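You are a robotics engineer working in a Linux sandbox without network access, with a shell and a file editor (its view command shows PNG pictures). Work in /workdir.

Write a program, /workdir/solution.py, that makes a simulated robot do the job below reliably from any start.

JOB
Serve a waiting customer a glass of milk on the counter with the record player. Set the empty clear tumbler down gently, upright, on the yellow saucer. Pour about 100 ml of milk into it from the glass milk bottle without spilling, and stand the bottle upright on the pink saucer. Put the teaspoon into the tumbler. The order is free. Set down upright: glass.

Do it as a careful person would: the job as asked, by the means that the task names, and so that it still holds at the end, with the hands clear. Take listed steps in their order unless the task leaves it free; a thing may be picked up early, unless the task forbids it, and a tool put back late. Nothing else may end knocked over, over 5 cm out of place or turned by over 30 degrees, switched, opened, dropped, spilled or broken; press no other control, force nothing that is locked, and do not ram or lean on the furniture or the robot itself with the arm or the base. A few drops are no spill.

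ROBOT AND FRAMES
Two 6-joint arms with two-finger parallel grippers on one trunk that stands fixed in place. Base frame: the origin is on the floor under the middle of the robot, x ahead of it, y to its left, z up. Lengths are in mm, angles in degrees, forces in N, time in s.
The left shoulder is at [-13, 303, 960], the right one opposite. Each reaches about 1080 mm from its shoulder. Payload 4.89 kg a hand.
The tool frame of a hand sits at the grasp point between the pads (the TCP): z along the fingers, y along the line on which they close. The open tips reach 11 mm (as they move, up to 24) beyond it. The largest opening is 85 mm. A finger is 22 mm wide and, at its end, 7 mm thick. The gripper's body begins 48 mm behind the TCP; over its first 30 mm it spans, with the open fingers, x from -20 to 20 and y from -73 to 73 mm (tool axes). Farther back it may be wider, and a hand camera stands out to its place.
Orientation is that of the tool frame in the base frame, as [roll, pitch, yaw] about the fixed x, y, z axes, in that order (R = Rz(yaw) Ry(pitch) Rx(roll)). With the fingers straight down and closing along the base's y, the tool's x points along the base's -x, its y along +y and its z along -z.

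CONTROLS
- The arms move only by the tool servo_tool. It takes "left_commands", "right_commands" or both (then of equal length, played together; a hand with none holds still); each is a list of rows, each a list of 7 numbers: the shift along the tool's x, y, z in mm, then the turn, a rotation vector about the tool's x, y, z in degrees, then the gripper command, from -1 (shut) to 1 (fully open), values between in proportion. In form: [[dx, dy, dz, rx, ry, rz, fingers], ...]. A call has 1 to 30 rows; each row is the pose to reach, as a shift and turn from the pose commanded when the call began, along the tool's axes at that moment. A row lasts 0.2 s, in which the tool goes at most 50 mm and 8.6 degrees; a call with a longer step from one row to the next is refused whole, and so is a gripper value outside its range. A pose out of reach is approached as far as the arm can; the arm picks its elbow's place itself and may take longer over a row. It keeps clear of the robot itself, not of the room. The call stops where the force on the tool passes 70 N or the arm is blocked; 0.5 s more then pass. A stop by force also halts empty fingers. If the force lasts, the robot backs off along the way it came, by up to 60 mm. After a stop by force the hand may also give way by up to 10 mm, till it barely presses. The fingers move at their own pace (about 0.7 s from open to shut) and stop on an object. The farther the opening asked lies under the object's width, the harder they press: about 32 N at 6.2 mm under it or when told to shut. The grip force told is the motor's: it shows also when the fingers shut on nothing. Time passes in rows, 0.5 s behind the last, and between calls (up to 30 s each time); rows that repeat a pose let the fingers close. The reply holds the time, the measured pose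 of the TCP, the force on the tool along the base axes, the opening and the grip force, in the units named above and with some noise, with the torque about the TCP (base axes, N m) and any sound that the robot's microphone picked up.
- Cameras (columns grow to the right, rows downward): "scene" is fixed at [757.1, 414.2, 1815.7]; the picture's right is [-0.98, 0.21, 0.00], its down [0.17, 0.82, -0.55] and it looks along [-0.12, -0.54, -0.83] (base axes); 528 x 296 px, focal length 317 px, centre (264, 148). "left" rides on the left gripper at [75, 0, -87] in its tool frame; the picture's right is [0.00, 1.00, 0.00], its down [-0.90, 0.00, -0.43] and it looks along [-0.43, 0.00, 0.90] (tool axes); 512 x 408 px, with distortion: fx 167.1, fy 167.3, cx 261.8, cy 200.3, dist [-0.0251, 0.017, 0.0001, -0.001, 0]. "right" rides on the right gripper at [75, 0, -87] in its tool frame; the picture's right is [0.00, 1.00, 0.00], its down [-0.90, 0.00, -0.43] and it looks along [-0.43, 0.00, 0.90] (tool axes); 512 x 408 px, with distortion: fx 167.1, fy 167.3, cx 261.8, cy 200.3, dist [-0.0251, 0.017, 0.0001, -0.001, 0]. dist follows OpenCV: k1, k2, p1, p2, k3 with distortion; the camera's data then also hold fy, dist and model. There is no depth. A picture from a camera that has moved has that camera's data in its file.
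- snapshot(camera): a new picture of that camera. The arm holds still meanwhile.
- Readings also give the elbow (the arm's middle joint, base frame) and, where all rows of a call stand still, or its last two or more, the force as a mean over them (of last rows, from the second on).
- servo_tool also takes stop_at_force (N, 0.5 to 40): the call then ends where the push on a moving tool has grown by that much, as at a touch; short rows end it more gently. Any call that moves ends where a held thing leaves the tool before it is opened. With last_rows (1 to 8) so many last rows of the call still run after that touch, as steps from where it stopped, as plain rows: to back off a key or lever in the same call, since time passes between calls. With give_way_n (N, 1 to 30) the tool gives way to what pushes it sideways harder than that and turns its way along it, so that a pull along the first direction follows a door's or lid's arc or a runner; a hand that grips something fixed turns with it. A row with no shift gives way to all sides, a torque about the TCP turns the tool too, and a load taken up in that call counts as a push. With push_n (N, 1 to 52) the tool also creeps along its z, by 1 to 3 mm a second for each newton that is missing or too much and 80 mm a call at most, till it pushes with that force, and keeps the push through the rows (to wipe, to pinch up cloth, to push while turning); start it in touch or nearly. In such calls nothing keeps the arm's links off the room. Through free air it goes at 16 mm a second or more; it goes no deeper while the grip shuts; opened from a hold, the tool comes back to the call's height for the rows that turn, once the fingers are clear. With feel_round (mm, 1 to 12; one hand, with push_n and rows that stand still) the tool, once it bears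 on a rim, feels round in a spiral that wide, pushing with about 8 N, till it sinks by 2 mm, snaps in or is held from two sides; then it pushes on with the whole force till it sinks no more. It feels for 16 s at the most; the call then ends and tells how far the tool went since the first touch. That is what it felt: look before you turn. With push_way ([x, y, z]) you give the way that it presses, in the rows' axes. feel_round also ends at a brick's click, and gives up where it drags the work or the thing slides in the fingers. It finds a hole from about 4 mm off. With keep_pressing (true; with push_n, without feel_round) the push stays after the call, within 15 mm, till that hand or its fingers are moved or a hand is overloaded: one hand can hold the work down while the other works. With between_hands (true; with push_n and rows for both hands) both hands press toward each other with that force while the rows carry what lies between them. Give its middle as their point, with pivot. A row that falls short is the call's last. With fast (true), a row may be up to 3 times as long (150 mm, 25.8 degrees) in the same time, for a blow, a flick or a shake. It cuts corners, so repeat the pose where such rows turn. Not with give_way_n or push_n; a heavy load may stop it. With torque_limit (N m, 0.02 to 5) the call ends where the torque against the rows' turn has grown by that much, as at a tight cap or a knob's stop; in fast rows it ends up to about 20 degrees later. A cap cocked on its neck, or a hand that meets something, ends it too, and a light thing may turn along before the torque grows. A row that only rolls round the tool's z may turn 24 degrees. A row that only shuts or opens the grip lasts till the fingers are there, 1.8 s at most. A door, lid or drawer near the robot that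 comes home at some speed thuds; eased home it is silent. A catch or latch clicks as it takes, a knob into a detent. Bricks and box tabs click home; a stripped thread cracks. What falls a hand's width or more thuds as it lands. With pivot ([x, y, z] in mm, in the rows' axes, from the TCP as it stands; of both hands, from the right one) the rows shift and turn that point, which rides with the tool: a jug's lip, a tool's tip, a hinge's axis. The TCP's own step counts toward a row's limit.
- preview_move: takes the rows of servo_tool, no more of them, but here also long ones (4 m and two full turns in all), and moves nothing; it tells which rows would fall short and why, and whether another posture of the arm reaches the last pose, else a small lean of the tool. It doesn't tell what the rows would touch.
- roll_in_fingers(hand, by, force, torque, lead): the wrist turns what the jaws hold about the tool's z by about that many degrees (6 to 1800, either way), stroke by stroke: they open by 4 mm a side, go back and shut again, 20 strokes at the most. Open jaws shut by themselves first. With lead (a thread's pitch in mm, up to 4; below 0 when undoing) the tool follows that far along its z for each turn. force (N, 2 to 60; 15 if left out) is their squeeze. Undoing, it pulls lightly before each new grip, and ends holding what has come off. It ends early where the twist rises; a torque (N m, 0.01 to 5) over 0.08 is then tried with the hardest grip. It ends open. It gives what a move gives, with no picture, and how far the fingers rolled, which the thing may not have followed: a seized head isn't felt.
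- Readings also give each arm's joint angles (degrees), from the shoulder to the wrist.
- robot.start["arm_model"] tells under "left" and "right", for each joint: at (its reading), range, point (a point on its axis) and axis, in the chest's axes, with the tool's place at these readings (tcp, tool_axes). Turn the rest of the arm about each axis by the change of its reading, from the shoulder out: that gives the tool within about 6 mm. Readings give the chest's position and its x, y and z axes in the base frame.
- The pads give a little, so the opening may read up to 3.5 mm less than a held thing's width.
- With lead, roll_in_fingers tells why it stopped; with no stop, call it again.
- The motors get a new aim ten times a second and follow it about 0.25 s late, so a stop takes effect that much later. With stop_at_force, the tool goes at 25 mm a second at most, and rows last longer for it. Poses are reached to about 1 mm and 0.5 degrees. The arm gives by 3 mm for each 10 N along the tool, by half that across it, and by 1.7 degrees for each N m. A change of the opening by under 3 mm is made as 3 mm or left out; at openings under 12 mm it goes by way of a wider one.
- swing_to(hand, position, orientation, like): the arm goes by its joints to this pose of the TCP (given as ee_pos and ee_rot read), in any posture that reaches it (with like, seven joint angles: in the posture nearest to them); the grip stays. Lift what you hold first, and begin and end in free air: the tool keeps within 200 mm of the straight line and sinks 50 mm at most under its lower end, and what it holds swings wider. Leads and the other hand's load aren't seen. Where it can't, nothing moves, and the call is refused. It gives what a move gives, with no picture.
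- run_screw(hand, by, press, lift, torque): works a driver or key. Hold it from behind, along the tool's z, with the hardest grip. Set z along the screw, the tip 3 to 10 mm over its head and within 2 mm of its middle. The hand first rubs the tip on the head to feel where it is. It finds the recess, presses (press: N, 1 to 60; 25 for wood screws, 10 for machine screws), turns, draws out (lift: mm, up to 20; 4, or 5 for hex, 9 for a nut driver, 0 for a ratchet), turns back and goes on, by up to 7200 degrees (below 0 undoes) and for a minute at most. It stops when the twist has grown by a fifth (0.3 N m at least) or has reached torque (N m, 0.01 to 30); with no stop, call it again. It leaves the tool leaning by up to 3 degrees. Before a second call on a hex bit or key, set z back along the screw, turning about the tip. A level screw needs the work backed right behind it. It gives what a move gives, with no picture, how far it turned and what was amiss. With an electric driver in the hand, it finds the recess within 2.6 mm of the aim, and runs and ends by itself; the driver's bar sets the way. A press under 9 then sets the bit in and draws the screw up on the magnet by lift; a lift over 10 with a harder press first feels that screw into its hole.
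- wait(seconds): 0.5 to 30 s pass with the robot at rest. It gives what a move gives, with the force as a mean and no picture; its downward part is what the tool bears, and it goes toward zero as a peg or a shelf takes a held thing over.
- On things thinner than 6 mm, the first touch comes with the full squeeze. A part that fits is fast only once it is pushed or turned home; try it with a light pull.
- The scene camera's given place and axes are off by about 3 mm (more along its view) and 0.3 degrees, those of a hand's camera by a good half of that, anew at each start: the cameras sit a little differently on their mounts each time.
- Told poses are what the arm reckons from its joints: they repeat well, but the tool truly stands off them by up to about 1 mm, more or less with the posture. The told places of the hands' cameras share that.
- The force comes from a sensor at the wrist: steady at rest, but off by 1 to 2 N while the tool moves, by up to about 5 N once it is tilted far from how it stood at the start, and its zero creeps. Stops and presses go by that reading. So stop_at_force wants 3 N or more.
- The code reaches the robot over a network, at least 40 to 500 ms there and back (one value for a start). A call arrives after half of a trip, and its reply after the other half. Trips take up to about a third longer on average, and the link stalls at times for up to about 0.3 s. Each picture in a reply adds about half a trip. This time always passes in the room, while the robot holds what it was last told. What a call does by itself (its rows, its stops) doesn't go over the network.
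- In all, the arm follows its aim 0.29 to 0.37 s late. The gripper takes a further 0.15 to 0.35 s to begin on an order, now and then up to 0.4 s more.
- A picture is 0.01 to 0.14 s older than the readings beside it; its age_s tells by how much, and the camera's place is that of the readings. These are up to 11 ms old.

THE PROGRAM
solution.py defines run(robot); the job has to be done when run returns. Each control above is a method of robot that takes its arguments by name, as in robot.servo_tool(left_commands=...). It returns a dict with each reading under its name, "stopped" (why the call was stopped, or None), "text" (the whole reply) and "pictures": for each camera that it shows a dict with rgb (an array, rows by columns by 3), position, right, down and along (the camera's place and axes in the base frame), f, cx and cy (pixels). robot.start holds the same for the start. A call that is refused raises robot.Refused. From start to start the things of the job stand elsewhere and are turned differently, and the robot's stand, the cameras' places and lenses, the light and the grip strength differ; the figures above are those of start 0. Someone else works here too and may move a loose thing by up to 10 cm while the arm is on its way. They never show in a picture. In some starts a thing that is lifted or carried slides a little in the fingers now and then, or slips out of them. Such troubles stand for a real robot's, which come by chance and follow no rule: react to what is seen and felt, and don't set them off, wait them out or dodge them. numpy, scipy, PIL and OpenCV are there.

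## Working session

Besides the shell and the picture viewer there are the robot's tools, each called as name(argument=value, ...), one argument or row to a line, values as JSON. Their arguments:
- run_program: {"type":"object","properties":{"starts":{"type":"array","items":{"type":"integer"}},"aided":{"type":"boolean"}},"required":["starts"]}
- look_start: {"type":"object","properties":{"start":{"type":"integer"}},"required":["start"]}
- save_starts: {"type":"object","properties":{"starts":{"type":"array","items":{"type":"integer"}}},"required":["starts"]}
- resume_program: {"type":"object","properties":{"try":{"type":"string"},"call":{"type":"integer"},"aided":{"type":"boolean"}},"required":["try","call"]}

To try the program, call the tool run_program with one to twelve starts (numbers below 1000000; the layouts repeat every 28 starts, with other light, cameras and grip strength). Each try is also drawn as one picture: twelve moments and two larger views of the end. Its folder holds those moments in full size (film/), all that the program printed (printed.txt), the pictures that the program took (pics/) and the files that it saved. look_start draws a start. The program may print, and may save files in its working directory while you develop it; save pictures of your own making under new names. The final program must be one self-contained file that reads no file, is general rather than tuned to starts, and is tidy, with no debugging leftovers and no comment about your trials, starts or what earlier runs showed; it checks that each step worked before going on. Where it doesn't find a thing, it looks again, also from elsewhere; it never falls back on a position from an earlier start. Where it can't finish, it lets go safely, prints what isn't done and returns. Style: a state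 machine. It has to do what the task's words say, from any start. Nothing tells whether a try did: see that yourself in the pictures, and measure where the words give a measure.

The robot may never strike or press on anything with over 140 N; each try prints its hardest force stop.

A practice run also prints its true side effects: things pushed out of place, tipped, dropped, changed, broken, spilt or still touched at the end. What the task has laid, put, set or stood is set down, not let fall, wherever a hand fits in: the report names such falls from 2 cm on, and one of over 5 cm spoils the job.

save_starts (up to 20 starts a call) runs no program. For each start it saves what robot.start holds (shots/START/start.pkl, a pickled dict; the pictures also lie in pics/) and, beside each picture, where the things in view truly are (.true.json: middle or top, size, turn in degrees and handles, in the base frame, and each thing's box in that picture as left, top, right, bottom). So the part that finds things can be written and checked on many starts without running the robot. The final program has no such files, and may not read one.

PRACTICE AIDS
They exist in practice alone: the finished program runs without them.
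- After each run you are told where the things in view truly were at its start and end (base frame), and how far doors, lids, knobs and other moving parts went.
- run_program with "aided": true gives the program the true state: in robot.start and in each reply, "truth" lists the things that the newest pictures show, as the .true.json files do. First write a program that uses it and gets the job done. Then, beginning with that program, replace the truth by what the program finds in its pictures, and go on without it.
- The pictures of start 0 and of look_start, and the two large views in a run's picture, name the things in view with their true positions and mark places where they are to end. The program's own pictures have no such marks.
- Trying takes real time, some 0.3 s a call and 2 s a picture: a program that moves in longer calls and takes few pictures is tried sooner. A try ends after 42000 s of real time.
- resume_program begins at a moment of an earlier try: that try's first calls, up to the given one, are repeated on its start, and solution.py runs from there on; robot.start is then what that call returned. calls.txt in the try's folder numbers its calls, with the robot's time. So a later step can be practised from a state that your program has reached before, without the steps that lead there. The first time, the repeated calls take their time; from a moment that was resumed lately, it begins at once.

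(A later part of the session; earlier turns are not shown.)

```bash
cd /workdir/dev; cat src/50_job.py
```

```text
# ---------------------------------------------------------------- the job

AIMED_ML, ENOUGH_ML = 100.0, 88.0
MOST_ML = 520.0                  # the bottle holds no more than this
GRIP_WIDTHS = {"glass": (62, 76), "bottle": (44, 83), "spoon": (1, 18)}
FIRM_HOLD = (12.0, 10.0, 7.0)    # how far a load may have moved (see slid) and still be worked with
LOST_HOLD = (45.0, 0.0, 0.0)     # what is assumed of a held load that isn't recognised
PARKING = Pose(np.array([400.0, 390.0, 1270.0]), aim(-45, 50))
MOST_SETBACKS, MOST_TIPPINGS = 12, 7


class Job:
    """The state machine. Each state is a method that returns the next state, or None at the end.

    find_room -> survey -> choose -> take_glass -> place_glass -> choose
                                  -> take_bottle -> (pour ->) place_bottle -> choose
                                  -> take_spoon -> place_spoon -> choose
                                  -> finish
    A setback in any state leads to recover and a new survey; a setback there leads to let_go.
    After too many setbacks the machine ends, with empty hands.
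    """

    def __init__(self, robot):
        self.robot = robot
        self.right, self.left = Hand(robot, "right"), Hand(robot, "left")
        self.counter = None
        self.things = {}             # what stands or lies on the counter, by name
        self.load = None             # what the right hand holds, as last seen
        self.as_taken = None         # how it sat in the fingers when they shut
        self.taken_at = None         # where the hand was then
        self.slide = np.zeros(3)     # how it has moved in them since
        self.milk = 0.0              # ml in the glass
        self.full = None             # ml seen in the bottle when it was last taken
        self.kept = MOST_ML          # the most that it still holds, going by how far it was tipped
        self.spoon_in = False
        self.surveys = self.tippings = self.setbacks = 0

    def run(self):
        state = self.find_room
        while state:
            try:
                state = state()
            except (Setback, self.robot.Refused) as setback:
                print(f"{state.__name__}: {setback}")
                self.setbacks += 1
                ends = state in (self.find_room, self.finish, self.let_go)
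                state = None if ends else self.let_go if state == self.recover else self.recover
        left_over = self.not_done()
        print("Not done: " + "; ".join(left_over) if left_over else f"Served, with {self.milk:.0f} ml of milk.")

    # ------------------------------------------------------------ what is known

    def stands_on(self, name, saucer):
        return (name in self.things and saucer in self.things
                and apart(self.things[name].p, self.things[saucer].p) < 14)

    def poured(self):
        return self.milk > ENOUGH_ML

    def holds(self):
        least, most = GRIP_WIDTHS[self.load.name] if self.load else (0, 0)
        return least < self.right.opening < most

    def not_done(self):
        steps = [(self.stands_on("glass", "yellow saucer"), "the tumbler isn't on the yellow saucer"),
                 (self.poured(), f"only {self.milk:.0f} ml of milk are poured"),
                 (self.stands_on("bottle", "pink saucer"), "the bottle isn't on the pink saucer"),
                 (self.spoon_in, "the teaspoon isn't in the tumbler"),
                 (not self.holds(), "the hand has found no safe place for what it holds")]
        return [text for done, text in steps if not done]

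    def space(self):
        return Space(self.counter, self.things, "right", self.right.posture, self.right.opening, self.load)

    # ------------------------------------------------------------ looking

    def view(self, camera, picture):
        blockers = [hand.balls(own_camera=hand.name == camera) for hand in (self.right, self.left)]
        if self.counter:
            blockers.append(self.counter.blockers())
        for hand in (self.right, self.left):
            if hand.name == camera:
                picture = {**picture, "position": picture["position"] + hand.pose.R @ hand.camera_shift}
        return View(picture, np.vstack(blockers))

    def look(self, *cameras):
        return [self.view(camera, self.robot.snapshot(camera=camera)["pictures"][camera])
                for camera in cameras]

    def find_again(self, name, views, weight=0.4):
        """Update a thing's place from new pictures; returns how far it was off.

        Where the old place and the new one agree, the new one counts with a given weight.
        """
        before = self.things[name]
        found = (find_spoon(views, self.counter, middle_of(before)) if name == "spoon"
                 else find_round(name, views, self.counter, self.things, before.p, self.milk))
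        if found is None:
            raise Setback(f"the {name} isn't where it was")
        off = max(apart(found.p, before.p), apart(middle_of(found), middle_of(before)))
        self.things[name] = found if off > 8 else shifted(found, (1 - weight) * (before.p - found.p))
        return off

    def check_grip(self):
        if self.load and not self.holds():
            raise Setback(f"the {self.load.name} isn't in the hand")

    def see_load(self, view):
        """Update how the load sits in the fingers; returns how far its foot has moved."""
        self.check_grip()
        slide = find_slide(self.as_taken, view, self.right.pose)
        self.slide = np.array(LOST_HOLD) if slide is None else slide
        places, turns = slid(self.as_taken, self.slide[None])
        before, self.load = self.load, self.load._replace(p=places[0], R=turns[0])
        return float(np.linalg.norm(self.load.p - before.p))

    def check_hold(self):
        if (np.abs(self.slide) > FIRM_HOLD).any():
            raise Setback(f"the {self.load.name} has slid in the fingers")

    # ------------------------------------------------------------ moving

    def travel(self, goal):
        route = self.space().route(self.right.pose, goal)
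        if route is None:
            raise Setback("there is no free way")
        self.right.move(*route, step=20.0 if self.load else 42.0)
        self.check_grip()

    def first_reachable(self, options, pose_of=lambda option: option):
        space = self.space()
        for option in islice(options, 12):
            if space.route(self.right.pose, pose_of(option)):
                return option
        raise Setback("there is no room for the hand")

    def take_posture(self, posture):
        if self.right.posture != posture:
            self.travel(free_air(self.counter, self.right.posture))
            self.right.swing(free_air(self.counter, posture), posture)

    def rise_and_unwind(self):
        """Raise the hand, whose fingers point down, and turn the wrist to the middle of its range."""
        pose = self.right.pose
        high = Pose(at(pose.p, max(pose.p[2], TOP + 225)), pose.R)
        self.right.move(high, unwound(high), step=30.0)
        self.check_grip()

    def hover(self, pose):
        """Go high over a place with the fingers down, and turn the wrist there as in pose."""
        high = Pose(at(pose.p, TOP + 225), pose.R)
        self.travel(unwound(high))
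        self.right.move(high)

    def withdraw(self):
        """Open the empty hand, and draw it back and up, clear of whatever may stand about it."""
        self.right.set_opening(self.right.opening + 20)
        space, pose = self.space(), self.right.pose
        if pose.p[2] > TOP + 240:
            return
        if space.least(pose, backed(pose, 60)) > min(space.least(pose), LEAST_ROOM) - 2:
            self.right.move(backed(pose, 60), step=14.0)
        if pose.R[2, 2] < -0.99:
            self.rise_and_unwind()
        high = Pose(at(self.right.pose.p, TOP + 270), self.right.pose.R)
        self.travel(self.first_reachable(shifted(high, far * space.inward(high)) for far in (0, 60, 150, 280)))

    # ------------------------------------------------------------ taking and putting

    def line_up(self, name, plan):
        """Bring the open hand before a thing and look at it; returns the grasp that fits what is seen."""
        for _ in range(4):
            grasps = plan(self.counter, self.things)
            if not grasps:
                raise Setback(f"there is no room to grasp the {name}")
            self.take_posture(grasps[0].posture)
            self.right.set_opening(grasps[0].opening)
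            if name == "spoon":
                self.hover(grasps[0].pose)
            grasp = self.first_reachable(grasps, lambda option: backed(option.pose, option.standoff))
            self.travel(backed(grasp.pose, grasp.standoff))
            relation = holding(name, self.things[name], grasp.pose)
            for _ in range(3):
                view, = self.look("right")
                off = self.find_again(name, [view], weight=1.0)
                if off > 12:
                    break
                if name == "bottle":
                    self.full = milk_in(name, view, self.things[name]) or self.full
                pose = tool_for(relation, self.things[name])
                self.right.move(backed(pose, grasp.standoff))
                if off < 4:
                    return pose
        raise Setback(f"the {name} doesn't stay in one place")

    def take(self, name, plan):
        pose = self.line_up(name, plan)
        if name == "spoon":
            self.right.move(backed(pose, 24), step=14.0)
            if not self.right.feel_toward(backed(pose, -6), 4.0):
                raise Setback("the fingers didn't reach the counter")
        elif self.right.feel_toward(pose, 9.0, step=5.0):
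            raise Setback(f"the fingers met something on their way round the {name}")
        self.right.set_opening(0)
        self.taken_at, self.slide = self.right.pose, np.zeros(3)
        self.load = self.as_taken = centred(holding(name, self.things.pop(name), self.taken_at))
        self.check_grip()
        self.right.move(lifted(self.right.pose), step=8.0)
        self.see_load(*self.look("right"))
        self.check_hold()

    def lower_until_touch(self, lowest):
        """Lower the hand until it is stopped twice at one height."""
        for attempt in range(5):
            height = self.right.pose.p[2]
            if not self.right.feel_toward(lowest, 4.0, step=1.6):
                break
            self.check_grip()
            if attempt and height - self.right.pose.p[2] < 1.2:
                return
        raise Setback(f"the {self.load.name} found nothing to rest on")

    def carry_over(self, feet):
        """Bring the load just over the first of some places where it can be stood; returns that place."""
        space, pose = self.space(), self.right.pose
        options = ((foot, shifted(goal, HOVER[self.load.name] * UP)) for foot in feet
                   for goal in set_downs(space, pose, foot)[:12 if len(feet) == 1 else 3])
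        foot, over = self.first_reachable(options, lambda option: option[1])
        self.travel(over)
        return foot

    def put_down(self, foot):
        """Stand the load, which hangs just over a place, there; let go and draw back."""
        name, goal = self.load.name, upright_at(self.load, self.right.pose, foot)
        self.right.move(shifted(goal, HOVER[name] * UP), step=8.0, swing=3.0)
        self.lower_until_touch(shifted(goal, -(10 + max(self.slide[0], 0)) * UP))
        if self.right.pose.p[2] > goal.p[2] + 10:
            self.see_load(*self.look("right"))
            if thing_at(self.load, self.right.pose).p[2] > foot[2] + 10:
                self.right.move(shifted(self.right.pose, 25 * UP), step=8.0)
                raise Setback(f"something is in the way under the {name}")
        self.right.set_opening(min(self.right.opening + 20, FULL_OPENING))
        self.things[name], self.load = standing(foot), None
        self.right.move(backed(self.right.pose, 75), step=15.0)

    def put_on(self, saucer):
        name = self.load.name
        for _ in range(5):
            self.carry_over([at(self.things[saucer].p, TOP + SEATS[name])])
            views = self.look("right", "left", "scene")
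            if max(self.see_load(views[0]), self.find_again(saucer, views)) < 6:
                break
        else:
            raise Setback(f"the {saucer} doesn't stay in one place")
        self.put_down(at(self.things[saucer].p, TOP + SEATS[name]))
        views = self.look("right", "left", "scene")
        self.find_again(saucer, views)
        self.find_again(name, views)
        if not self.stands_on(name, saucer):
            raise Setback(f"the {name} isn't in the middle of the {saucer}")

    def put_back(self):
        """Lay the spoon where it was taken, or stand another load on the nearest free place."""
        if self.load.name == "spoon":
            if self.right.pose.p[2] > TOP + 100:
                self.hover(self.taken_at)
            self.right.feel_toward(backed(self.taken_at, 1), 4.0, step=4.0)
            self.load = None
            return
        here = thing_at(self.load, self.right.pose).p
        feet = free_places(self.space()) + [thing_at(self.as_taken, self.taken_at).p]
        foot = self.carry_over(sorted(feet, key=lambda foot: apart(foot, here)))
        self.see_load(*self.look("right"))
        self.put_down(foot)

    # ------------------------------------------------------------ pouring

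    def face_glass(self):
        """Hold the bottle where the camera sees the glass beside it; returns the way to pour from there."""
        for _ in range(4):
            plans = pour_plans(self.space(), self.things["glass"])
            pour, viewpoint = self.first_reachable(plans, lambda plan: plan[1])
            self.travel(viewpoint)
            view, = self.look("right")
            self.see_load(view)
            if self.find_again("glass", [view]) < 8:
                self.see_level(view)
                return pour
        raise Setback("the glass doesn't stay in one place")

    def see_level(self, view):
        """Update the ml in the glass from its level, once the bottle has been tipped over it."""
        seen = milk_in("glass", view, self.things["glass"]) if self.kept < MOST_ML else None
        if seen:
            self.milk = (seen + self.milk) / 2 if abs(seen - self.milk) < 20 else seen

    def tip(self, pour, content):
        """Tip the bottle, which holds so many ml, over the glass until that has enough; right it again."""
        hand, glass, load = self.right, self.things["glass"], self.load

        def tilt_to(tilt, step, rise=0.0):
            now = np.degrees(np.arccos(np.clip(thing_at(load, hand.pose).R[2, 2], -1, 1)))
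            tilts = np.linspace(now, tilt, int(abs(tilt - now) / step) + 2)[1:]
            hand.move(*[shifted(pour_pose(load, glass, pour, each), rise * UP) for each in tilts], step=25.0)

        gauge = Gauge(self.milk + content, known=bool(self.full or self.milk))
        tilt = tilt_keeping(content + 2 * HOLDBACK_ML)
        try:
            tilt_to(tilt - 7, 4.0)
            self.see_load(*self.look("right"))
            self.check_hold()
            load, slide = self.load, self.slide[0]
            tilt_to(tilt, 1.0)
            while (last := tilt_keeping(gauge.total - AIMED_ML)) > tilt + 0.05:
                tilt = min(tilt + 0.6, last)
                self.kept = content = min(content, kept_at(tilt))
                tilt_to(tilt, 0.3)
                view, = self.look("right")
                gauge.update(view, glass, content)
                if gauge.known:
                    self.milk = max(gauge.total - content, 0.0)
                self.see_load(view)
                if abs(self.slide[0] - slide) > 10:
                    raise Setback("the bottle has slid in the fingers")
            hand.wait(5.0)
            tilt_to(tilt - 12, 6.0)
            hand.wait(1.5)
        except Setback:
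            tilt_to(0, 4.0, rise=50.0)
            raise
        tilt_to(0, 4.0)

    # ------------------------------------------------------------ states

    def find_room(self):
        pictures = self.robot.start["pictures"]
        for hand in (self.right, self.left):
            hand.camera_shift = camera_shift(self.view(hand.name, pictures[hand.name]), hand.pose)
        self.counter = find_counter([self.view(camera, picture) for camera, picture in pictures.items()])
        for yaw in (0, 30, -20):
            self.left.move(Pose(PARKING.p, turn(UP, yaw) @ PARKING.R))
            self.counter = self.counter or find_counter(self.look("right", "left", "scene"))
            if self.counter:
                return self.survey
        raise Setback("the counter isn't seen")

    def survey(self):
        self.take_posture(WRIST_UNDER)
        self.right.set_opening(FULL_OPENING)
        views, found = [], {}
        for pose in survey_poses(self.counter, self.surveys):
            if self.space().route(self.right.pose, pose):
                self.travel(pose)
                views += self.look("right")
        if not self.surveys:
            self.counter = refine_counter(views, self.counter, 12, 1.5)
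        self.surveys += 1
        views += self.look("left", "scene")
        for name in (*SAUCERS, "bottle", "glass"):
            found[name] = find_round(name, views, self.counter, found, milk=self.milk)
            if found[name] is None:
                raise Setback(f"the {name} isn't seen")
            self.things[name] = found[name]
        spoon = None if self.spoon_in else find_spoon(views, self.counter)
        if spoon is None and not self.spoon_in:
            self.spoon_in = self.poured() and any(handle_shows(view, found["glass"]) for view in views)
            if not self.spoon_in:
                raise Setback("the spoon isn't seen")
        self.things["spoon"] = spoon or standing(found["glass"].p)
        return self.choose

    def choose(self):
        if not self.stands_on("glass", "yellow saucer"):
            bottle_in_way = (not self.stands_on("bottle", "pink saucer")
                             and not glass_grasps(self.counter, self.things, WANTED_ROOM / 2))
            return self.take_bottle if bottle_in_way else self.take_glass
        if not (self.poured() and self.stands_on("bottle", "pink saucer")):
            return self.take_bottle
        return self.finish if self.spoon_in else self.take_spoon

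    def take_glass(self):
        self.take("glass", glass_grasps)
        return self.place_glass

    def place_glass(self):
        self.put_on("yellow saucer")
        return self.choose

    def take_bottle(self):
        to_pour = self.stands_on("glass", "yellow saucer") and not self.poured()
        by_body = to_pour and (self.stands_on("bottle", "pink saucer")
                               or body_grasps(self.counter, self.things, WANTED_ROOM / 2))
        self.take("bottle", body_grasps if by_body else neck_grasps)
        return self.pour if by_body else self.place_bottle

    def pour(self):
        pour, viewpoint = self.face_glass(), self.right.pose
        if self.poured():
            return self.place_bottle
        self.check_hold()
        content = min(self.kept, self.full or MOST_ML)
        self.tippings += 1
        if self.tippings > MOST_TIPPINGS or content < AIMED_ML - self.milk + HOLDBACK_ML:
            self.setbacks = MOST_SETBACKS
            raise Setback("the bottle doesn't give enough milk")
        self.tip(pour, content)
        self.travel(viewpoint)
        view, = self.look("right")
        self.see_load(view)
        self.see_level(view)
        return self.place_bottle if self.poured() else self.pour

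    def place_bottle(self):
        self.put_on("pink saucer")
        return self.choose

    def take_spoon(self):
        self.take("spoon", spoon_grasps)
        self.rise_and_unwind()
        return self.place_spoon

    def place_spoon(self):
        space, glass = self.space(), self.things["glass"]
        plans = ((goal, pose) for goal in spoon_insertions(space, glass)
                 for pose in spoon_viewpoints(space, glass, goal)[:2])
        goal, viewpoint = self.first_reachable(plans, lambda plan: plan[1])
        self.travel(viewpoint)
        view, = self.look("right")
        tip = thing_at(self.load, goal).p
        self.see_load(view)
        self.check_hold()
        if self.find_again("glass", [view]) > 8:
            raise Setback("the glass has been moved")
        goal = shifted(goal, tip + self.things["glass"].p - glass.p - thing_at(self.load, goal).p)
        over = shifted(goal, SPOON_DROP * UP)
        self.right.move(Pose(at(viewpoint.p, over.p[2]), goal.R), over, step=25.0)
        self.check_grip()
        self.right.feel_toward(shifted(goal, -3 * UP), 3.0, step=4.0)
        if self.holds() and self.right.pose.p[2] > goal.p[2] + 15:
            self.right.move(over, step=12.0)
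            raise Setback("the spoon was stopped over the bottom of the glass")
        self.right.set_opening(30.0)
        self.things["spoon"], self.load = standing(self.things["glass"].p), None
        self.right.move(backed(self.right.pose, 70), step=14.0)
        return self.check_spoon

    def check_spoon(self):
        pose = self.right.pose
        for rise, aside in ((0, 0), (30, 45), (30, -45)):
            if rise:
                self.travel(shifted(backed(pose, 15), rise * UP + aside * pose.R[:, 1]))
            self.spoon_in = handle_shows(*self.look("right"), self.things["glass"])
            if self.spoon_in:
                return self.choose
        raise Setback("the spoon isn't seen in the glass")

    def recover(self):
        if self.holds():
            self.put_back()
        self.load = None
        self.withdraw()
        return self.survey if self.setbacks < MOST_SETBACKS else None

    def let_go(self):
        """With no way planned, lower the load where it is and feel the way back from it."""
        hand = self.right
        if self.holds():
            held = thing_at(self.load, hand.pose)
            if not self.counter.bare(held.p, 45):
                raise Setback(f"there is no free counter under the {self.load.name}")
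            if self.load.name != "spoon":
                hand.move(upright_at(self.load, hand.pose, held.p), step=8.0, swing=3.0)
            hand.feel_toward(Pose(at(hand.pose.p, TOP), hand.pose.R), 4.0, step=3.0)
            hand.set_opening(hand.opening + 20)
        self.load = None
        hand.feel_toward(backed(hand.pose, 70), 9.0, step=5.0)
        hand.feel_toward(Pose(at(hand.pose.p, TOP + 270), hand.pose.R), 9.0, step=5.0)
        return self.survey if self.setbacks < MOST_SETBACKS else None

    def finish(self):
        self.withdraw()
        return None


def run(robot):
    Job(robot).run()
```

```bash
cd /workdir/dev; cat src/20_see.py src/40_drive.py
```

```text
# ---------------------------------------------------------------- seeing round things

MOST_SHIFT = 160.0               # how far from its last place a thing is looked for
LEAST_SCORES = {"glass": 0.85, "bottle": 0.78, "spoon": 0.5, "yellow saucer": 0.75, "pink saucer": 0.75,
                "held glass": 0.42, "held bottle": 0.55, "held spoon": 0.36,
                "milk in glass": 0.34, "milk in bottle": 0.29, "rising milk": 0.55, "spoon in glass": 0.2}


def sure(what, score, share=1.0):
    return score > share * LEAST_SCORES[what]


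class Outline:
    """The curves by which a round thing shows in a view, for many poses of it at once."""

    def __init__(self, name, view, feet, axes):
        self.name, self.feet = name, feet[:, None]
        self.axes = np.broadcast_to(axes, feet.shape)[:, None]
        offset = view.eye - self.feet
        self.eye_height = (offset * self.axes).sum(-1)
        level = offset - self.eye_height[..., None] * self.axes
        self.eye_distance = np.linalg.norm(level, axis=-1)
        self.frames = np.concatenate([unit(level), np.cross(self.axes, unit(level)), self.axes], 1)

    def points(self, angles, heights, inset=0.0):
        """Points on the wall; the angles count round the axis from the camera's side."""
        radii = radius_of(self.name, heights) - inset
        own = np.broadcast_arrays(radii * np.cos(angles), radii * np.sin(angles), heights)
        return self.feet + np.stack(own, -1) @ self.frames

    def grazing(self, heights):
        """The angles at which the wall is seen edge on."""
        slopes = radius_of(self.name, heights + 0.5) - radius_of(self.name, heights - 0.5)
        reach = radius_of(self.name, heights) + slopes * (self.eye_height - heights)
        return np.arccos(np.clip(reach / self.eye_distance, -0.95, 0.95))

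    def sides(self, low, high, count, inset=0.0):
        heights = np.linspace(low, high, count)
        return [self.points(sign * self.grazing(h), h, inset) for sign, h in ((1, heights), (-1, heights[::-1]))]

    def near_arc(self, height, count, inset=0.0):
        return self.points(self.grazing(height) * np.linspace(-0.9, 0.9, count), height, inset)

    def far_arc(self, height, count, inset=0.0):
        return self.points(np.pi + (np.pi - self.grazing(height)) * np.linspace(-0.9, 0.9, count),
                           height, inset)


def milk_edge(name, view, feet, axes, levels, count=64):
    """How surely the edge of the milk's surface shows in a glass or bottle at each pose or level."""
    levels = np.reshape(levels, (-1, 1))
    shape = Outline(name, view, feet + levels * (axes - UP), UP)
    pixels, across, visible = trace(view, shape.points(np.linspace(-3.1, 3.1, count), levels, WALLS[name]))
    edge = (sample(milk_slope(view), pixels) * across).sum(-1) * visible
    return edge.sum(1) / np.maximum(visible.sum(1), 0.62 * count)


def milk_in(name, view, thing):
    """The ml of milk that are seen in the glass or the bottle; None if no surface is seen."""
    levels = np.arange(FLOORS[name] + 2, 0.7 * PROFILES[name][-1][0], 0.25)
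    scores = milk_edge(name, view, thing.p, thing.R[:, 2], levels)
    ml = float(ml_up_to(name, levels[scores.argmax()]))
    return ml if sure(f"milk in {name}", scores.max()) else None


class Gauge:
    """Tells the ml in the glass and the bottle together, from the level that rises during a pour.

    That total stays the same, so each picture adds to the evidence of the earlier ones.
    """

    def __init__(self, total, known):
        self.total, self.known = total, known
        self.totals = np.arange(0, total + 70)
        self.evidence = np.zeros(len(self.totals))

    def update(self, view, glass, in_bottle):
        amounts = self.totals - in_bottle - EBB_ML
        edges = milk_edge("glass", view, glass.p, UP, level_of("glass", amounts))
        self.evidence = 0.75 * self.evidence + edges * (amounts > 20) * (amounts < 200)
        if sure("rising milk", self.evidence.max()):
            self.total, self.known = float(self.totals[self.evidence.argmax()]), True


def likeness(name, view, feet, axes, milk=0.0):
    """How much the view looks like having a round thing at each pose: about 1 if so, 0 if not."""
    shape = Outline(name, view, feet, axes)
    if name in SAUCERS:
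        rim = shape.points(np.linspace(-3, 3, 24), SAUCER_HEIGHT)
        return bluer(view, rim) * (1.8 if name == "pink saucer" else -1.8)
    if name == "glass":
        curves = [*shape.sides(8, 84, 7), shape.near_arc(GLASS_HEIGHT, 11, 1), shape.far_arc(GLASS_HEIGHT, 11, 1),
                  shape.near_arc(0, 7), shape.far_arc(FLOORS[name], 7, 2)]
        score = np.array([1.3, 1.3, 1.5, 1.5, 1, 1]) @ [lines(view, curve) for curve in curves]
        return score + 1.2 * milk_edge(name, view, feet, axes, level_of(name, milk), 32) if milk else score
    curves = [*shape.sides(5, 114, 8, 0.5), *shape.sides(124, 172, 6, 0.5),
              shape.far_arc(BOTTLE_HEIGHT, 8, 0.5), shape.near_arc(0, 8, 2)]
    return sum(0.3 * bluer(view, curve) + 0.6 * lines(view, curve) for curve in curves)


def search_area(counter, near, step, reach=MOST_SHIFT):
    """Points on the counter top: about a place where a thing was, or wherever things may stand."""
    if near is None:
        return counter.to_base(grid(np.arange(-20, DEPTH, step), np.arange(-720, 230, step), TOP))
    offsets = np.arange(-reach, reach + 1, step)
    return at(near, 0) + grid(offsets, offsets, TOP) @ counter.R.T


def find_round(name, views, counter, things, near=None, milk=0.0):
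    """The pose of a saucer, the glass or the bottle on the counter; None if it isn't seen.

    It takes less to be believed close to where it was than at another place.
    """
    def score(places):
        feet, axes = resting(name, places, things)
        return sum(likeness(name, view, feet, axes, milk) for view in views) / np.sqrt(len(views))

    step = 4.0 if name in SAUCERS else 3.0 if near is None else 2.0
    places = search_area(counter, near, step).reshape(-1, 3)
    places = places[counter.bare(places, 20), :2]
    for other in {"glass", "bottle"} & set(things) - {name} if name not in SAUCERS else ():
        places = places[np.linalg.norm(places - things[other].p[:2], axis=1) > 60]
    place, best = best_of(score, places, [step / 2] * 2)
    share = 1.0
    if near is not None:
        close_by = best_of(score, search_area(counter, near, 1, 8).reshape(-1, 3)[:, :2], [0.5] * 2, 1)
        if close_by[1] > best - 0.25:
            (place, best), share = close_by, 0.62
    feet, axes = resting(name, place[None], things)
    return standing(feet[0], axes[0]) if sure(name, best, share) else None


# ---------------------------------------------------------------- seeing the spoon

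# Half widths along the spoon, from the tip of the bowl.
BOWL = np.array([[0.5, 3, 7, 12, 18, 24, 30, 35, 39, 42.5], [4, 6.8, 9.5, 12, 13.7, 14, 13.3, 11.5, 8.7, 4.3]])
HANDLE = np.array([[42.5, SPOON_LENGTH], [2.0, 4.5]])


def spoon_template(yaw, step):
    """Weights that favour a spoon, with its handle along yaw, and bare counter all round it."""
    offsets = np.arange(-84, 85, step)
    points = grid(offsets, offsets, 0) @ turn(UP, yaw)
    weights = 0
    for widths in (BOWL, HANDLE):
        part = np.abs(points[..., 1]) < np.interp(points[..., 0] + SPOON_LENGTH / 2, *widths, 0, 0)
        inside = blur(part.astype(np.float32), 1.2 / step)
        around = np.clip(4 * blur(part.astype(np.float32), 5 / step), 0, 1) * (1 - inside)
        weights = weights + (inside / inside.sum() - around / around.sum())
    return weights.astype(np.float32)


def find_spoon(views, counter, near=None):
    """The pose of the spoon that lies on the counter; None if it isn't seen."""
    step = 2.0
    points = search_area(counter, near, step, MOST_SHIFT + SPOON_LENGTH / 4) + 6 * UP
    bare = counter.bare(points, 3)
    total, count = np.zeros((2,) + bare.shape, np.float32)
    for view in views:
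        blue, visible = view.read(blueness(view), points)
        if (visible & bare).sum() > 500:
            levels = np.clip((blue - np.median(blue[visible & bare])) * 200 + 100, 0, 255).astype(np.uint8)
            levels[~(visible & bare)] = 100
            above = levels.astype(np.float32) - cv2.medianBlur(levels, 31)
            weight = (visible & bare) / ((points - view.eye) ** 2).sum(-1)
            total, count = total + weight * np.clip(above / 30, -0.3, 1), count + weight
    steel = (total / (count + 1e-9)).astype(np.float32)
    best = (-np.inf,)
    for yaw in np.arange(0, 360, 3.0):
        fit = cv2.filter2D(steel, -1, spoon_template(yaw, step), borderType=cv2.BORDER_CONSTANT)
        best = max(best, (fit.max(), fit.argmax(), yaw))
    spoon = lying(points.reshape(-1, 3)[best[1]], counter.yaw + best[2])
    return spoon if sure("spoon", best[0]) else None


@per_view
def tone(view):
    return np.dstack([np.log(blur(view.rgb.mean(2), 0.7) + 25), 2 * blueness(view)])


def handle_shows(view, glass):
    """Whether a spoon's handle is seen to lean in the glass and to stand out over its rim."""
    lengths = np.linspace(50, 134, 22)

    def differ(a, b):
        return np.linalg.norm(a - b, axis=-1)

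    def score(leanings):
        ways = Rotation.from_rotvec(np.radians(leanings[:, :1]) * UP).apply([1, 0, 0])
        tips = glass.p + 8 * UP - leanings[:, 1:2] * ways + leanings[:, 2:] * np.cross(UP, ways)
        axes = unit(glass.p + GLASS_HEIGHT * UP + 32 * ways - tips)[:, None]
        middle = tips[:, None] + lengths[:, None] * axes
        aside = unit(np.cross(axes, middle - view.eye)) * (np.interp(lengths, *HANDLE) + 2.5)[:, None]
        (own, visible), (left, _), (right, _) = (view.read(tone(view), middle + k * aside) for k in (0, 1, -1))
        streak = np.clip(differ(own, left) + differ(own, right) - 1.5 * differ(left, right), -0.1, 0.6) * visible
        span = differ(view.project(middle[:, 0])[0], view.project(middle[:, -1])[0])
        return streak.reshape(len(tips), 2, -1).mean(2).min(1) * np.minimum(1, span / 40)

    leanings = combinations(np.arange(0, 360, 2.0), np.arange(4, 30, 3), np.arange(-12, 13, 3))
    return sure("spoon in glass", best_of(score, leanings, [1, 1.5, 1.5])[1])


# ---------------------------------------------------------------- seeing what the hand holds

def held_likeness(name, view, places, turns):
    """How much the hand camera's view looks like having the held thing at each pose."""
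    if name == "spoon":
        half = np.column_stack([np.full(BOWL.shape[1], -5.0), BOWL[1], BOWL[0]])
        rims = [places[:, None] + (np.vstack([half[::-1], half * [1, -1, 1]]) + [0, aside, 0])
                @ turns.transpose(0, 2, 1) for aside in (-1.5, 0, 1.5)]
        return np.max([2 * lines(view, rim) + bluer(view, rim) for rim in rims], 0)
    shape = Outline(name, view, places, turns[:, :, 2])
    if name == "glass":
        curves = [*shape.sides(5, 80, 12), shape.near_arc(91, 15, 1.3), shape.far_arc(91, 15, 1.5),
                  shape.far_arc(FLOORS[name], 11, 1.7), shape.near_arc(2.7, 11)]
        return sum(lines(view, curve) for curve in curves) + 0.15 * bluer(view, shape.near_arc(0, 11))
    shoulder, neck = shape.sides(122, 158, 12), shape.sides(161, 174, 6)
    lip = [shape.near_arc(BOTTLE_HEIGHT, 15, 0.5), shape.far_arc(BOTTLE_HEIGHT, 15, 1)]
    parts = [(0.4, shape.sides(50, 90, 8)), (0.6, shape.sides(95, 117, 6)), (1.2, shoulder), (1.0, neck),
             (1.0, lip), (0.3, shape.sides(122, 158, 12, 3.5)), (1.0, shape.sides(161, 174, 6, 3.3))]
    return (sum(weight * lines(view, curve) for weight, curves in parts for curve in curves)
            + 0.1 * sum(bluer(view, curve) for curve in shoulder + neck)
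            + 0.4 * np.maximum(-bluer(view, lip[0]), bluer(view, lip[1])))


def find_slide(load, view, pose):
    """How the load has moved in the fingers (see slid); None if it isn't recognised.

    The spoon swivels easily; a round thing hardly leans unless it has slid down as well.
    """
    def score(moves):
        places, turns = slid(load, moves)
        usual = [3, 2.5, 1.5] + np.maximum(moves[:, :1], 0) * [0, 0.1, 0.25]
        doubt = np.log1p((moves / usual) ** 2) @ [0.015, 0.2, 0.03 if load.name == "spoon" else 0.1]
        return held_likeness(load.name, view, pose.p + places @ pose.R.T, pose.R @ turns) - doubt

    if load.name == "spoon":
        moves = combinations(np.arange(-15, 25, 1.5), [0], np.arange(-70, 12, 1.5))
    else:
        moves = combinations(np.arange(-6, 50, 1.5), np.arange(-12, 17, 2), np.arange(-15, 15.1, 1.5))
    move, best = best_of(score, moves, [0.75, 1, 0.75], 6)
    return move if sure(f"held {load.name}", best) else None


# ---------------------------------------------------------------- driving the robot

class Setback(Exception):
    """A step didn't work as planned; the message says how."""


class Hand:
    """One arm with its gripper and its latest readings."""

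    def __init__(self, robot, name):
        self.robot, self.name, self.reply = robot, name, robot.start
        self.command = 1.0
        self.camera_shift = np.zeros(3)

    def reading(self, key):
        return self.reply[f"{self.name}_{key}"]

    @property
    def pose(self):
        return Pose(np.array(self.reading("ee_pos"), float),
                    Rotation.from_euler("xyz", self.reading("ee_rot"), degrees=True).as_matrix())

    @property
    def posture(self):
        return WRIST_UNDER if self.reading("joint angles")[5] > 0 else WRIST_OVER

    @property
    def opening(self):
        return float(self.reading("grip_width"))

    def balls(self, own_camera=False):
        """Balls around the whole arm; its own camera doesn't hide anything from itself."""
        tool = hand_balls(self.opening)[:-2 if own_camera else None]
        return np.vstack([carry(tool, *self.pose), solve_arm(self.name, *self.pose, self.posture)[2]])

    def play(self, poses, **options):
        """One call through some poses; returns why it stopped, if it did."""
        origin = self.pose
        rows = [[*(origin.R.T @ (p - origin.p)).tolist(),
                 *Rotation.from_matrix(origin.R.T @ R).as_rotvec(degrees=True).tolist(), self.command]
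                for p, R in poses]
        self.reply = self.robot.servo_tool(**{f"{self.name}_commands": rows}, **options)
        return self.reply["stopped"]

    def move(self, *stops, step=36.0, swing=7.0):
        """Go straight from stop to stop."""
        poses = along([self.pose, *stops], step, swing)
        for first in range(0, len(poses), 29):
            stopped = self.play(poses[first:first + 29] + [poses[first:first + 29][-1]])
            if stopped:
                raise Setback(f"a move was stopped: {stopped}")
        if np.linalg.norm(self.pose.p - stops[-1].p) > 8:
            raise Setback("the arm fell short of its aim")

    def feel_toward(self, goal, force, step=2.0):
        """Go slowly toward a pose; tells whether something was touched on the way."""
        poses = between(self.pose, goal, step, 2.0)
        return any(self.play(poses[first:first + 30], stop_at_force=force)
                   for first in range(0, len(poses), 30))

    def set_opening(self, width):
        self.command = float(np.clip(2 * width / FULL_OPENING - 1, -1, 1))
        self.play([self.pose])

    def swing(self, goal, posture):
        joints = solve_arm(self.name, *goal, posture)[0]
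        self.reply = self.robot.swing_to(
            hand=self.name, position=goal.p.tolist(), like=np.insert(joints, 2, 0).tolist(),
            orientation=Rotation.from_matrix(goal.R).as_euler("xyz", degrees=True).tolist())
        if self.reply["stopped"] or self.posture != posture:
            raise Setback("the wrist didn't change its posture")

    def wait(self, seconds):
        self.reply = self.robot.wait(seconds=seconds)
```

```bash
cd /workdir/dev; cat src/30_plan.py; cat aid.py logwrap.py
```

```text
# ---------------------------------------------------------------- planning

Grasp = namedtuple("Grasp", "pose posture opening standoff")
WANTED_ROOM = 22.0                       # routes keep this much room where they can
LEAST_ROOM = 4.0
SPOON_OPENING = 28.0
HOVER = {"glass": 30.0, "bottle": 42.0}  # how high over its place a load is looked at


def body_of(name):
    """Balls around a thing that can be carried, in its own frame."""
    if name == "spoon":
        return np.vstack([chain([0, 0, 15], [0, 0, 32], 15, 2), chain([0, 0, 55], [0, 0, 132], 8, 7)])
    (_, foot), (height, lip) = PROFILES[name][0], PROFILES[name][-1]
    heights = np.arange(foot, height - lip + 10, 18)
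    core = np.column_stack([0 * heights, 0 * heights, heights, radius_of(name, heights)])
    edges = np.vstack([ring(foot - 5, 10) + 6 * UP, ring(lip - 5, 10) + (height - 6) * UP])
    return np.vstack([core, np.column_stack([edges, np.full(len(edges), 6.0)])])


def posts_of(name, thing):
    """Upright cylinders around a thing where it stands or lies."""
    x, y, z = thing.p
    if name == "spoon" and thing.R[2, 2] > 0.5:
        return [[x, y, 60, z, z + SPOON_LENGTH]]
    if name == "spoon":
        return [[*(thing.p + s * thing.R[:, 2])[:2], 20, TOP, TOP + 15] for s in (18, 52, 86, 120)]
    if name in SAUCERS:
        return [[x, y, SAUCER_RADIUS, TOP, TOP + SAUCER_HEIGHT]]
    if name == "glass":
        return [[x, y, 36, z, z + GLASS_HEIGHT]]
    return [[x, y, 40, z, z + 128], [x, y, 35, z, z + 150], [x, y, 28, z, z + BOTTLE_HEIGHT]]


class Space:
    """The room that one arm has, with a given opening and load, among the furniture and things."""

    def __init__(self, counter, things, hand, posture, opening, load=None):
        self.counter, self.things, self.hand, self.posture = counter, things, hand, posture
        self.opening, self.load = opening, load
        self.tool = hand_balls(opening)
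        if load:
            self.tool = np.vstack([self.tool, carry(body_of(load.name), load.p, load.R)])
        posts = [post for name, thing in things.items() for post in posts_of(name, thing)]
        self.posts = np.array(posts + [[0, 0, 0, 0, 0]], float)

    def without(self, *names, load=None):
        """The same space with some things, which are about to be touched, left out."""
        things = {name: thing for name, thing in self.things.items() if name not in names}
        return Space(self.counter, things, self.hand, self.posture, self.opening, load)

    def room(self, poses):
        """The least gap at each pose; far below zero where the arm doesn't reach."""
        p, R = np.array([pose.p for pose in poses]), np.array([pose.R for pose in poses])
        _, reached, arm = solve_arm(self.hand, p, R, self.posture)
        room = np.full(len(poses), -1e3)
        if reached.any():
            balls = np.concatenate([arm[reached], carry(self.tool, p[reached], R[reached])], -2)
            room[reached] = np.minimum(self.counter.gaps(balls), post_gaps(balls, self.posts)).min(-1)
        return room

    def least(self, *stops):
        """The least gap on straight ways through some poses."""
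        return self.room([stops[0]] + along(stops, 15, 5)).min()

    def hidden(self, pose, glass):
        """The share of the glass that the hand's camera can't see from a pose."""
        points = np.vstack([ring(33, 8) + height * UP for height in (0, 40, GLASS_HEIGHT)])
        sights = (glass.p + points - pose.p) @ pose.R - CAMERA
        near = self.tool[np.linalg.norm(self.tool[:, :3] - CAMERA, axis=1) > 45]
        covered = free_lengths(CAMERA, unit(sights), near) < np.linalg.norm(sights, axis=1)
        return np.mean(covered | (unit(sights) @ CAMERA_AXIS < 0.6))

    def inward(self, pose):
        return unit((SHOULDER[self.hand] - pose.p) * [1, 1, 0])

    def route(self, start, goal):
        """The stops of a short way with enough room, without the start; None if there is none."""
        start_room, goal_room = np.maximum(self.room([start, goal]), -30)
        if goal_room < LEAST_ROOM - 2:
            return None

        def slack(a, b):
            poses = between(a, b, 15, 5)
            places = np.array([pose.p for pose in poses])
            needed = np.minimum(start_room + 0.1 * np.linalg.norm(places - start.p, axis=1),
                                goal_room + 0.1 * np.linalg.norm(places - goal.p, axis=1))
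            return (self.room(poses) - np.minimum(needed - 2, WANTED_ROOM)).min()

        def exits(pose):
            ways = [UP * 0] + [self.inward(pose) * d for d in (60, 150, 280)]
            ways += [-unit(pose.R[:, 2] * [1, 1, 0] + 1e-6) * d for d in (70, 150)]
            stops = [shifted(pose, way + UP * h) for way in ways for h in (0, 50, 110, 180)]
            return [(stop, slack(pose, stop) if i else 0.0) for i, stop in enumerate(stops)]

        def length(option):
            stops = [start, option[0][0], option[1][0], goal]
            return sum(np.linalg.norm(b.p - a.p) for a, b in zip(stops, stops[1:]))

        if slack(start, goal) >= 0:
            return [goal]
        best_slack, best = -0.6 * WANTED_ROOM, None
        arrivals = exits(goal)
        for (a, leaving), (b, arriving) in sorted(((a, b) for a in exits(start) for b in arrivals), key=length):
            if min(leaving, arriving) > best_slack:
                spare = min(leaving, arriving, slack(a, b))
                if spare > best_slack and self.least(a, b, goal) > min(start_room, LEAST_ROOM) - 2:
                    best_slack, best = spare, [a, b, goal]
                if best_slack >= 0:
                    break
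        return best


def ranked(options):
    """Of (room, cost, option) triples the options with enough room, the best first."""
    usable = [(min(room, WANTED_ROOM) - cost, i, option)
              for i, (room, cost, option) in enumerate(options) if room >= LEAST_ROOM]
    return [option for _, _, option in sorted(usable, reverse=True)]


def yaws_toward(point, spread=60):
    """Tool yaws for reaching a point with the right arm, each with a cost for how awkward it is."""
    straight = bearing(point - SHOULDER["right"])
    return [(straight + off, abs(off + 8) / 12) for off in np.arange(-spread, spread + 1, 5)]


def lifted(pose, by=28.0):
    """The pose raised, and drawn in a little so that a stretched arm can follow."""
    return shifted(pose, by * (UP + 0.3 * unit((SHOULDER["right"] - pose.p) * [1, 1, 0])))


def grasps_on(name, counter, things, posture, opening, standoff, choices, least=LEAST_ROOM):
    """Ranked grasps on a standing thing; choices are (pitch, height, short of the axis, cost)."""
    space = Space(counter, things, "right", posture, opening).without(name)
    foot, axis, options = things[name].p, things[name].R[:, 2], []
    for yaw, awkward in yaws_toward(foot):
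        for pitch, height, short, cost in choices:
            R = aim(yaw, pitch, 0 if posture == WRIST_UNDER else 180)
            pose = Pose(foot + height * axis - short * heading(yaw), R)
            room = space.least(backed(pose, standoff), pose, lifted(pose))
            if room >= least:
                options.append((room, awkward + cost, Grasp(pose, posture, opening, standoff)))
    return ranked(options)


def glass_grasps(counter, things, least=LEAST_ROOM):
    choices = [(pitch, 71, 0, abs(pitch - 50) / 10) for pitch in (35, 43, 50, 60, 72)]
    return grasps_on("glass", counter, things, WRIST_UNDER, FULL_OPENING, 80, choices, least)


def body_grasps(counter, things, least=LEAST_ROOM):
    """Level grasps round the bottle's body, fit for pouring."""
    choices = [(10, 88, 3, 0), (0, 88, 2, 1), (0, 100, 2, 2), (10, 100, 3, 1), (18, 102, 4, 3)]
    return grasps_on("bottle", counter, things, WRIST_OVER, FULL_OPENING, 70, choices, least)


def neck_grasps(counter, things):
    """Grasps by the neck, which reach farther and over other things, fit only for carrying."""
    choices = [(pitch, 164, short, abs(pitch - 35) / 10 + short / 2)
               for pitch in (15, 25, 35, 45) for short in (-2, 4, 9)]
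    return (grasps_on("bottle", counter, things, WRIST_UNDER, 74.0, 60, choices, WANTED_ROOM / 2)
            or grasps_on("bottle", counter, things, WRIST_UNDER, 61.0, 60, choices))


def spoon_grasps(counter, things):
    """Ranked grasps from above near the handle's end, with the bowl on the camera's side."""
    spoon, options = things["spoon"], []
    under = [saucer for saucer in SAUCERS if apart(things[saucer].p, middle_of(spoon)) < SAUCER_RADIUS]
    space = Space(counter, things, "right", WRIST_UNDER, SPOON_OPENING).without("spoon", *under)
    for from_end in (26, 20, 32):
        place = at(spoon.p + (SPOON_LENGTH - from_end) * spoon.R[:, 2], TOP + finger_tips(SPOON_OPENING))
        for twist in (0, -5, 5, -10, 10, -15, 15):
            pose = Pose(place, aim(bearing(spoon.R[:, 2]) + twist, 90))
            room = space.least(backed(pose, 80), backed(pose, 12))
            options.append((room, abs(twist) / 2 + abs(from_end - 26) / 2,
                            Grasp(pose, WRIST_UNDER, SPOON_OPENING, 80)))
    return ranked(options)


def upright_at(load, pose, foot):
    """The tool pose, facing as pose does, that stands the load upright with its foot at a point."""
    held = thing_at(load, pose)
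    return tool_for(load, Pose(foot, tipping(held.R[:, 2], UP) @ held.R))


def set_downs(space, pose, foot):
    """Ranked tool poses that stand the load upright with its foot at a point."""
    load, options = space.load, []
    start = upright_at(load, pose, foot)
    under = [saucer for saucer in SAUCERS if apart(space.things[saucer].p, foot) < SAUCER_RADIUS]
    empty = Space(space.counter, space.things, "right", space.posture, FULL_OPENING)
    laden = space.without(*under, load=load)
    for yaw, awkward in yaws_toward(foot):
        goal = upright_at(load, Pose(foot, turn(UP, yaw - bearing(start.R[:, 2])) @ start.R), foot)
        room = min(empty.least(backed(goal, 80), goal),
                   laden.least(shifted(goal, HOVER[load.name] * UP)))
        options.append((room, awkward, goal))
    return ranked(options)


def free_places(space):
    """Places on the counter where a thing can stand, clear of all else."""
    places = search_area(space.counter, None, 40).reshape(-1, 3)
    balls = np.column_stack([places + 5 * UP, np.full(len(places), 60.0)])
    return list(places[space.counter.bare(places, 70) & (post_gaps(balls, space.posts) > 0)])


Pour = namedtuple("Pour", "yaw side")    # the way the fingers point; +1 tips to their left, -1 right
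POUR_TILTS = np.arange(0, 101, 5.0)


def pour_pose(load, glass, pour, tilt):
    """The tool pose with the bottle tilted, its lip over the glass and its neck clear of the rim."""
    way = heading(pour.yaw + 90 * pour.side)
    forward = unit(load.R[2] * [1, 1, 0])
    upright = turn(UP, pour.yaw - bearing(forward))
    R = turn(np.cross(UP, way), tilt) @ upright
    lip = BOTTLE_HEIGHT * UP + radius_of("bottle", BOTTLE_HEIGHT) * (upright.T @ way)
    short = np.interp(tilt, [0, 35, 60, 70], [70, 34, 5, -6])
    above = np.interp(tilt, [0, 35, 60, 70, 80, 90], [130, 104, 55, 33, 22, 15])
    return tool_for(load, Pose(glass.p + (GLASS_HEIGHT + above) * UP - short * way - R @ lip, R))


def pours(space, glass):
    """Ranked ways to tip the held bottle over the glass."""
    others, arm_only = space.without("glass", load=space.load), space.without()
    options = []
    for yaw, awkward in yaws_toward(glass.p):
        for side in (1, -1):
            poses = [pour_pose(space.load, glass, Pour(yaw, side), tilt) for tilt in POUR_TILTS]
            room = min(others.room(poses).min(), arm_only.room(poses).min())
            options.append((room, awkward + (side < 0), Pour(yaw, side)))
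    return ranked(options)


def level_viewpoints(space, glass, pour, most_hidden):
    """Ranked poses with the bottle upright, from which the camera sees the glass beside it."""
    upright, options = pour_pose(space.load, glass, pour, 0), []
    for back, aside, rise in combinations([100, 130, 160, 70], [80, 60, 40], [-10, 10, 40, 70]):
        pose = shifted(upright, rise * UP - back * heading(pour.yaw) - aside * heading(pour.yaw + 90 * pour.side))
        hidden = space.hidden(pose, glass)
        if hidden <= most_hidden:
            options.append((space.least(pose, upright), (rise + abs(back - 100) - aside) / 12 + 50 * hidden, pose))
    return ranked(options)


def pour_plans(space, glass):
    """Ways to pour, each with a viewpoint; those with a clear view of the glass come first."""
    ways = pours(space, glass)
    return ((pour, pose) for most_hidden in (0.1, 1.0) for pour in ways
            for pose in level_viewpoints(space, glass, pour, most_hidden)[:2])


SPOON_DROP = 115.0                       # the spoon is lowered straight into the glass from this high


def spoon_insertions(space, glass):
    """Ranked tool poses that stand the held spoon, leaning, on the bottom of the glass."""
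    options = []
    empty = Space(space.counter, space.things, "right", space.posture, 30.0)
    for yaw, awkward in yaws_toward(glass.p):
        for lean in (20, 25, 30):
            R = aim(yaw, lean)
            tip = glass.p + FLOORS["glass"] * UP - 0.6 * lean * heading(yaw)
            goal = Pose(tip - R @ space.load.p, R)
            room = empty.least(backed(goal, 60), goal, shifted(goal, SPOON_DROP * UP))
            options.append((room + 6, awkward + abs(lean - 22) / 3, goal))
    return ranked(options)


def spoon_viewpoints(space, glass, goal):
    """Ranked poses short of an insertion, from which the camera sees the glass beside the spoon."""
    forward, over, options = unit(goal.R[:, 2] * [1, 1, 0]), shifted(goal, SPOON_DROP * UP), []
    for back, aside, rise in combinations([70, 100, 40], [55, -55, 75, -75], [50, 80, SPOON_DROP]):
        pose = shifted(goal, rise * UP - back * forward + aside * np.cross(UP, forward))
        cost = (rise + abs(back - 70) + abs(aside)) / 12 + 50 * space.hidden(pose, glass)
        options.append((space.least(pose, Pose(at(pose.p, over.p[2]), goal.R), over), cost, pose))
    return ranked(options)


def free_air(counter, posture):
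    """A pose well clear of the furniture, where the right wrist may change its posture."""
    yaw = bearing(counter.to_base([415, 0, 0]) - SHOULDER["right"])
    R = aim(yaw - 20, 40) if posture == WRIST_UNDER else aim(yaw - 20, 15, 180)
    wrist = SHOULDER["right"] + 370 * heading(yaw - 8) + (350 if posture == WRIST_UNDER else 290) * UP
    return Pose(wrist + TOOL * R[:, 2], R)


def survey_poses(counter, attempt):
    """Poses above all loose things from which the right camera sees the free part of the counter."""
    offset = [[0, 0, 0], [-45, -50, -10], [-25, 45, 15]][attempt % 3]
    return [Pose(counter.to_base(np.add([x, y, z], offset)), aim(counter.yaw + yaw, pitch))
            for x, y, z, yaw, pitch in [(60, -400, 1190, 10, 68), (265, -330, 1160, 12, 55),
                                        (255, -150, 1160, -5, 55), (70, -90, 1190, 15, 68)]]


def unwound(pose):
    """The upright hand at the same place, turned to the middle of the wrist's range."""
    roll = solve_arm("right", *pose, WRIST_UNDER)[0][5]
    return Pose(pose.p, turn(UP, roll) @ pose.R)

_sure=sure
def sure(what,score,share=1.0):
    ok=_sure(what,score,share)
    if what=='rising milk': return ok
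    print('    score',what,round(float(score),2),share if share!=1 else '','' if ok else 'REJECTED'); return ok
TRUE_NAMES={'glass':'glass','bottle':'milk bottle','spoon':'teaspoon'}
class Aided(Job):
    def truth(s,name,near):
        for n,k,r in s.robot.log[::-1][:8]:
            if n in ('snapshot','start') and 'truth' in r:
                th=sorted([t for t in r['truth'] if t['name']==TRUE_NAMES.get(name,'saucer')],key=lambda t:apart(t['centre'],near))
                if th: return th[0]
    def say(s,*a): print('[%d %s %.0fs]'%(len(s.robot.log)-1,s.robot.calls,s.right.reply['clock']),*a,flush=True)
    def err(s,name):
        T=s.things[name]; p=middle_of(T) if name=='spoon' else T.p; t=s.truth(name,p)
        return '%s %s'%(name,p.round(0))+(' err %s'%(p-t['centre'])[:2].round(1) if t else '')
    def look(s,*cams):
        s.robot.note('look',dict(state=[f.function for f in inspect.stack()[1:7]],things={k:tuple(v) for k,v in s.things.items()},load=tuple(s.load) if s.load else None,
            as_taken=tuple(s.as_taken) if s.as_taken else None,milk=s.milk,counter=(*s.counter.origin[:2],s.counter.yaw) if s.counter else None,right=s.right.reply,left=s.left.reply))
        return Job.look(s,*cams)
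    def find_again(s,name,views,**k):
        off=Job.find_again(s,name,views,**k); s.say('  again off %.1f'%off,s.err(name)); return off
    def see_load(s,view):
        off=Job.see_load(s,view); T=thing_at(s.load,s.right.pose); c=T.p+{'glass':45,'bottle':87.5,'spoon':70}[s.load.name]*T.R[:,2]; t=s.truth(s.load.name,c)
        s.say('  load',s.load.name,'slide',s.slide.round(1),'w',s.right.opening,'err %s'%(s.right.pose.R.T@(c-t['centre'])).round(1) if t else ''); return off
    def see_level(s,view):
        b=s.milk; Job.see_level(s,view); s.say('  level milk %.1f -> %.1f full %s kept %.1f'%(b,s.milk,s.full,s.kept))
    def tip(s,pour,content):
        s.say('  tip',pour,content); return Job.tip(s,pour,content)
_upd=Gauge.update
def _update(g,v,glass,b):
    _upd(g,v,glass,b); print('      gauge reckoned %.0f total %.0f best %.0f %.2f'%(g.total-b,g.total,g.totals[g.evidence.argmax()],g.evidence.max()))
Gauge.update=_update
def _traced(n):
    def state(s):
        s.say(n.upper()); r=getattr(Job,n)(s)
        if n=='survey': s.say('  counter',s.counter.origin.round(1),round(s.counter.yaw,2),' | '.join(s.err(k) for k in s.things))
        return r
    state.__name__=n; return state
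for _n in 'find_room survey take_glass place_glass take_bottle pour place_bottle take_spoon place_spoon check_spoon recover let_go finish'.split(): setattr(Aided,_n,_traced(_n))
def run(robot):
    np.set_printoptions(suppress=True,linewidth=200)
    robot=Logged(robot)
    robot.job=Aided(robot)
    try: robot.job.run()
    finally: robot.save()


# ======== development wrapper
import pickle,inspect
class Logged:
    def __init__(s,robot):
        s._r=robot; s.start=robot.start; s.Refused=robot.Refused; s.log=[('start',{},robot.start)]; s.job=None; s.calls=0; s.last={}; s.rel=None
    def __getattr__(s,n):
        f=getattr(s._r,n)
        def g(**kw):
            r=f(**kw); s.calls+=1; s.log.append((n,kw,r)); s.watch(r); return r
        return g
    def watch(s,r):
        if 'right_ee_pos' not in r: return
        st=[f.function for f in inspect.stack()[2:8] if f.function not in('g','play','move','run','<genexpr>','<listcomp>')]
        snd=[l for l in r['text'].split('\n') if 'sound' in l or 'hear' in l]
        if snd: print('  SOUND',len(s.log)-1,snd,st)
        if r.get('stopped') and 'stop_at_force' not in s.log[-1][1]: print('  STOP',len(s.log)-1,r['stopped'],st)
        if 'truth' not in r: return
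        held=s.job.load.name if s.job and s.job.load else None
        if not held: s.rel=None
        for t in r['truth']:
            nm={'glass':'glass','milk bottle':'bottle','teaspoon':'spoon','saucer':'saucer'}.get(t['name'])
            if not nm: continue
            c=np.array(t['centre'],float)
            if nm=='saucer': nm+=str(min([k[6:] for k in s.last if k[:6]=='saucer' and np.linalg.norm(s.last[k]-c)<110] or [len([k for k in s.last if k[:6]=='saucer'])],key=lambda k:np.linalg.norm(s.last.get('saucer%s'%k,c)-c)))
            if nm==held:
                R=Rotation.from_euler('xyz',r['right_ee_rot'],degrees=True).as_matrix(); q=R.T@(c-r['right_ee_pos'])
                th=thing_at(s.job.load,Pose(np.array(r['right_ee_pos']),R)); dt=t['tilt']-np.degrees(np.arccos(np.clip(th.R[2,2],-1,1))) if nm!='spoon' else 0
                if s.rel is None or np.linalg.norm(q-s.rel[0])>2.5 or abs(dt-s.rel[1])>2.5: print('  INHAND',len(s.log)-1,r['clock'],nm,q.round(1),round(dt,1),r['right_grip_width'],st); s.rel=(q,dt)
            elif nm in s.last and np.linalg.norm(s.last[nm]-c)>3: print('  MOVED',len(s.log)-1,r['clock'],nm,s.last[nm],c,t['tilt'],r['right_ee_pos'],st)
            s.last[nm]=c
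    def note(s,tag,data=None): s.log.append(('note',{'tag':tag},data))
    def save(s): pickle.dump(s.log,open('log.pkl','wb'))
```

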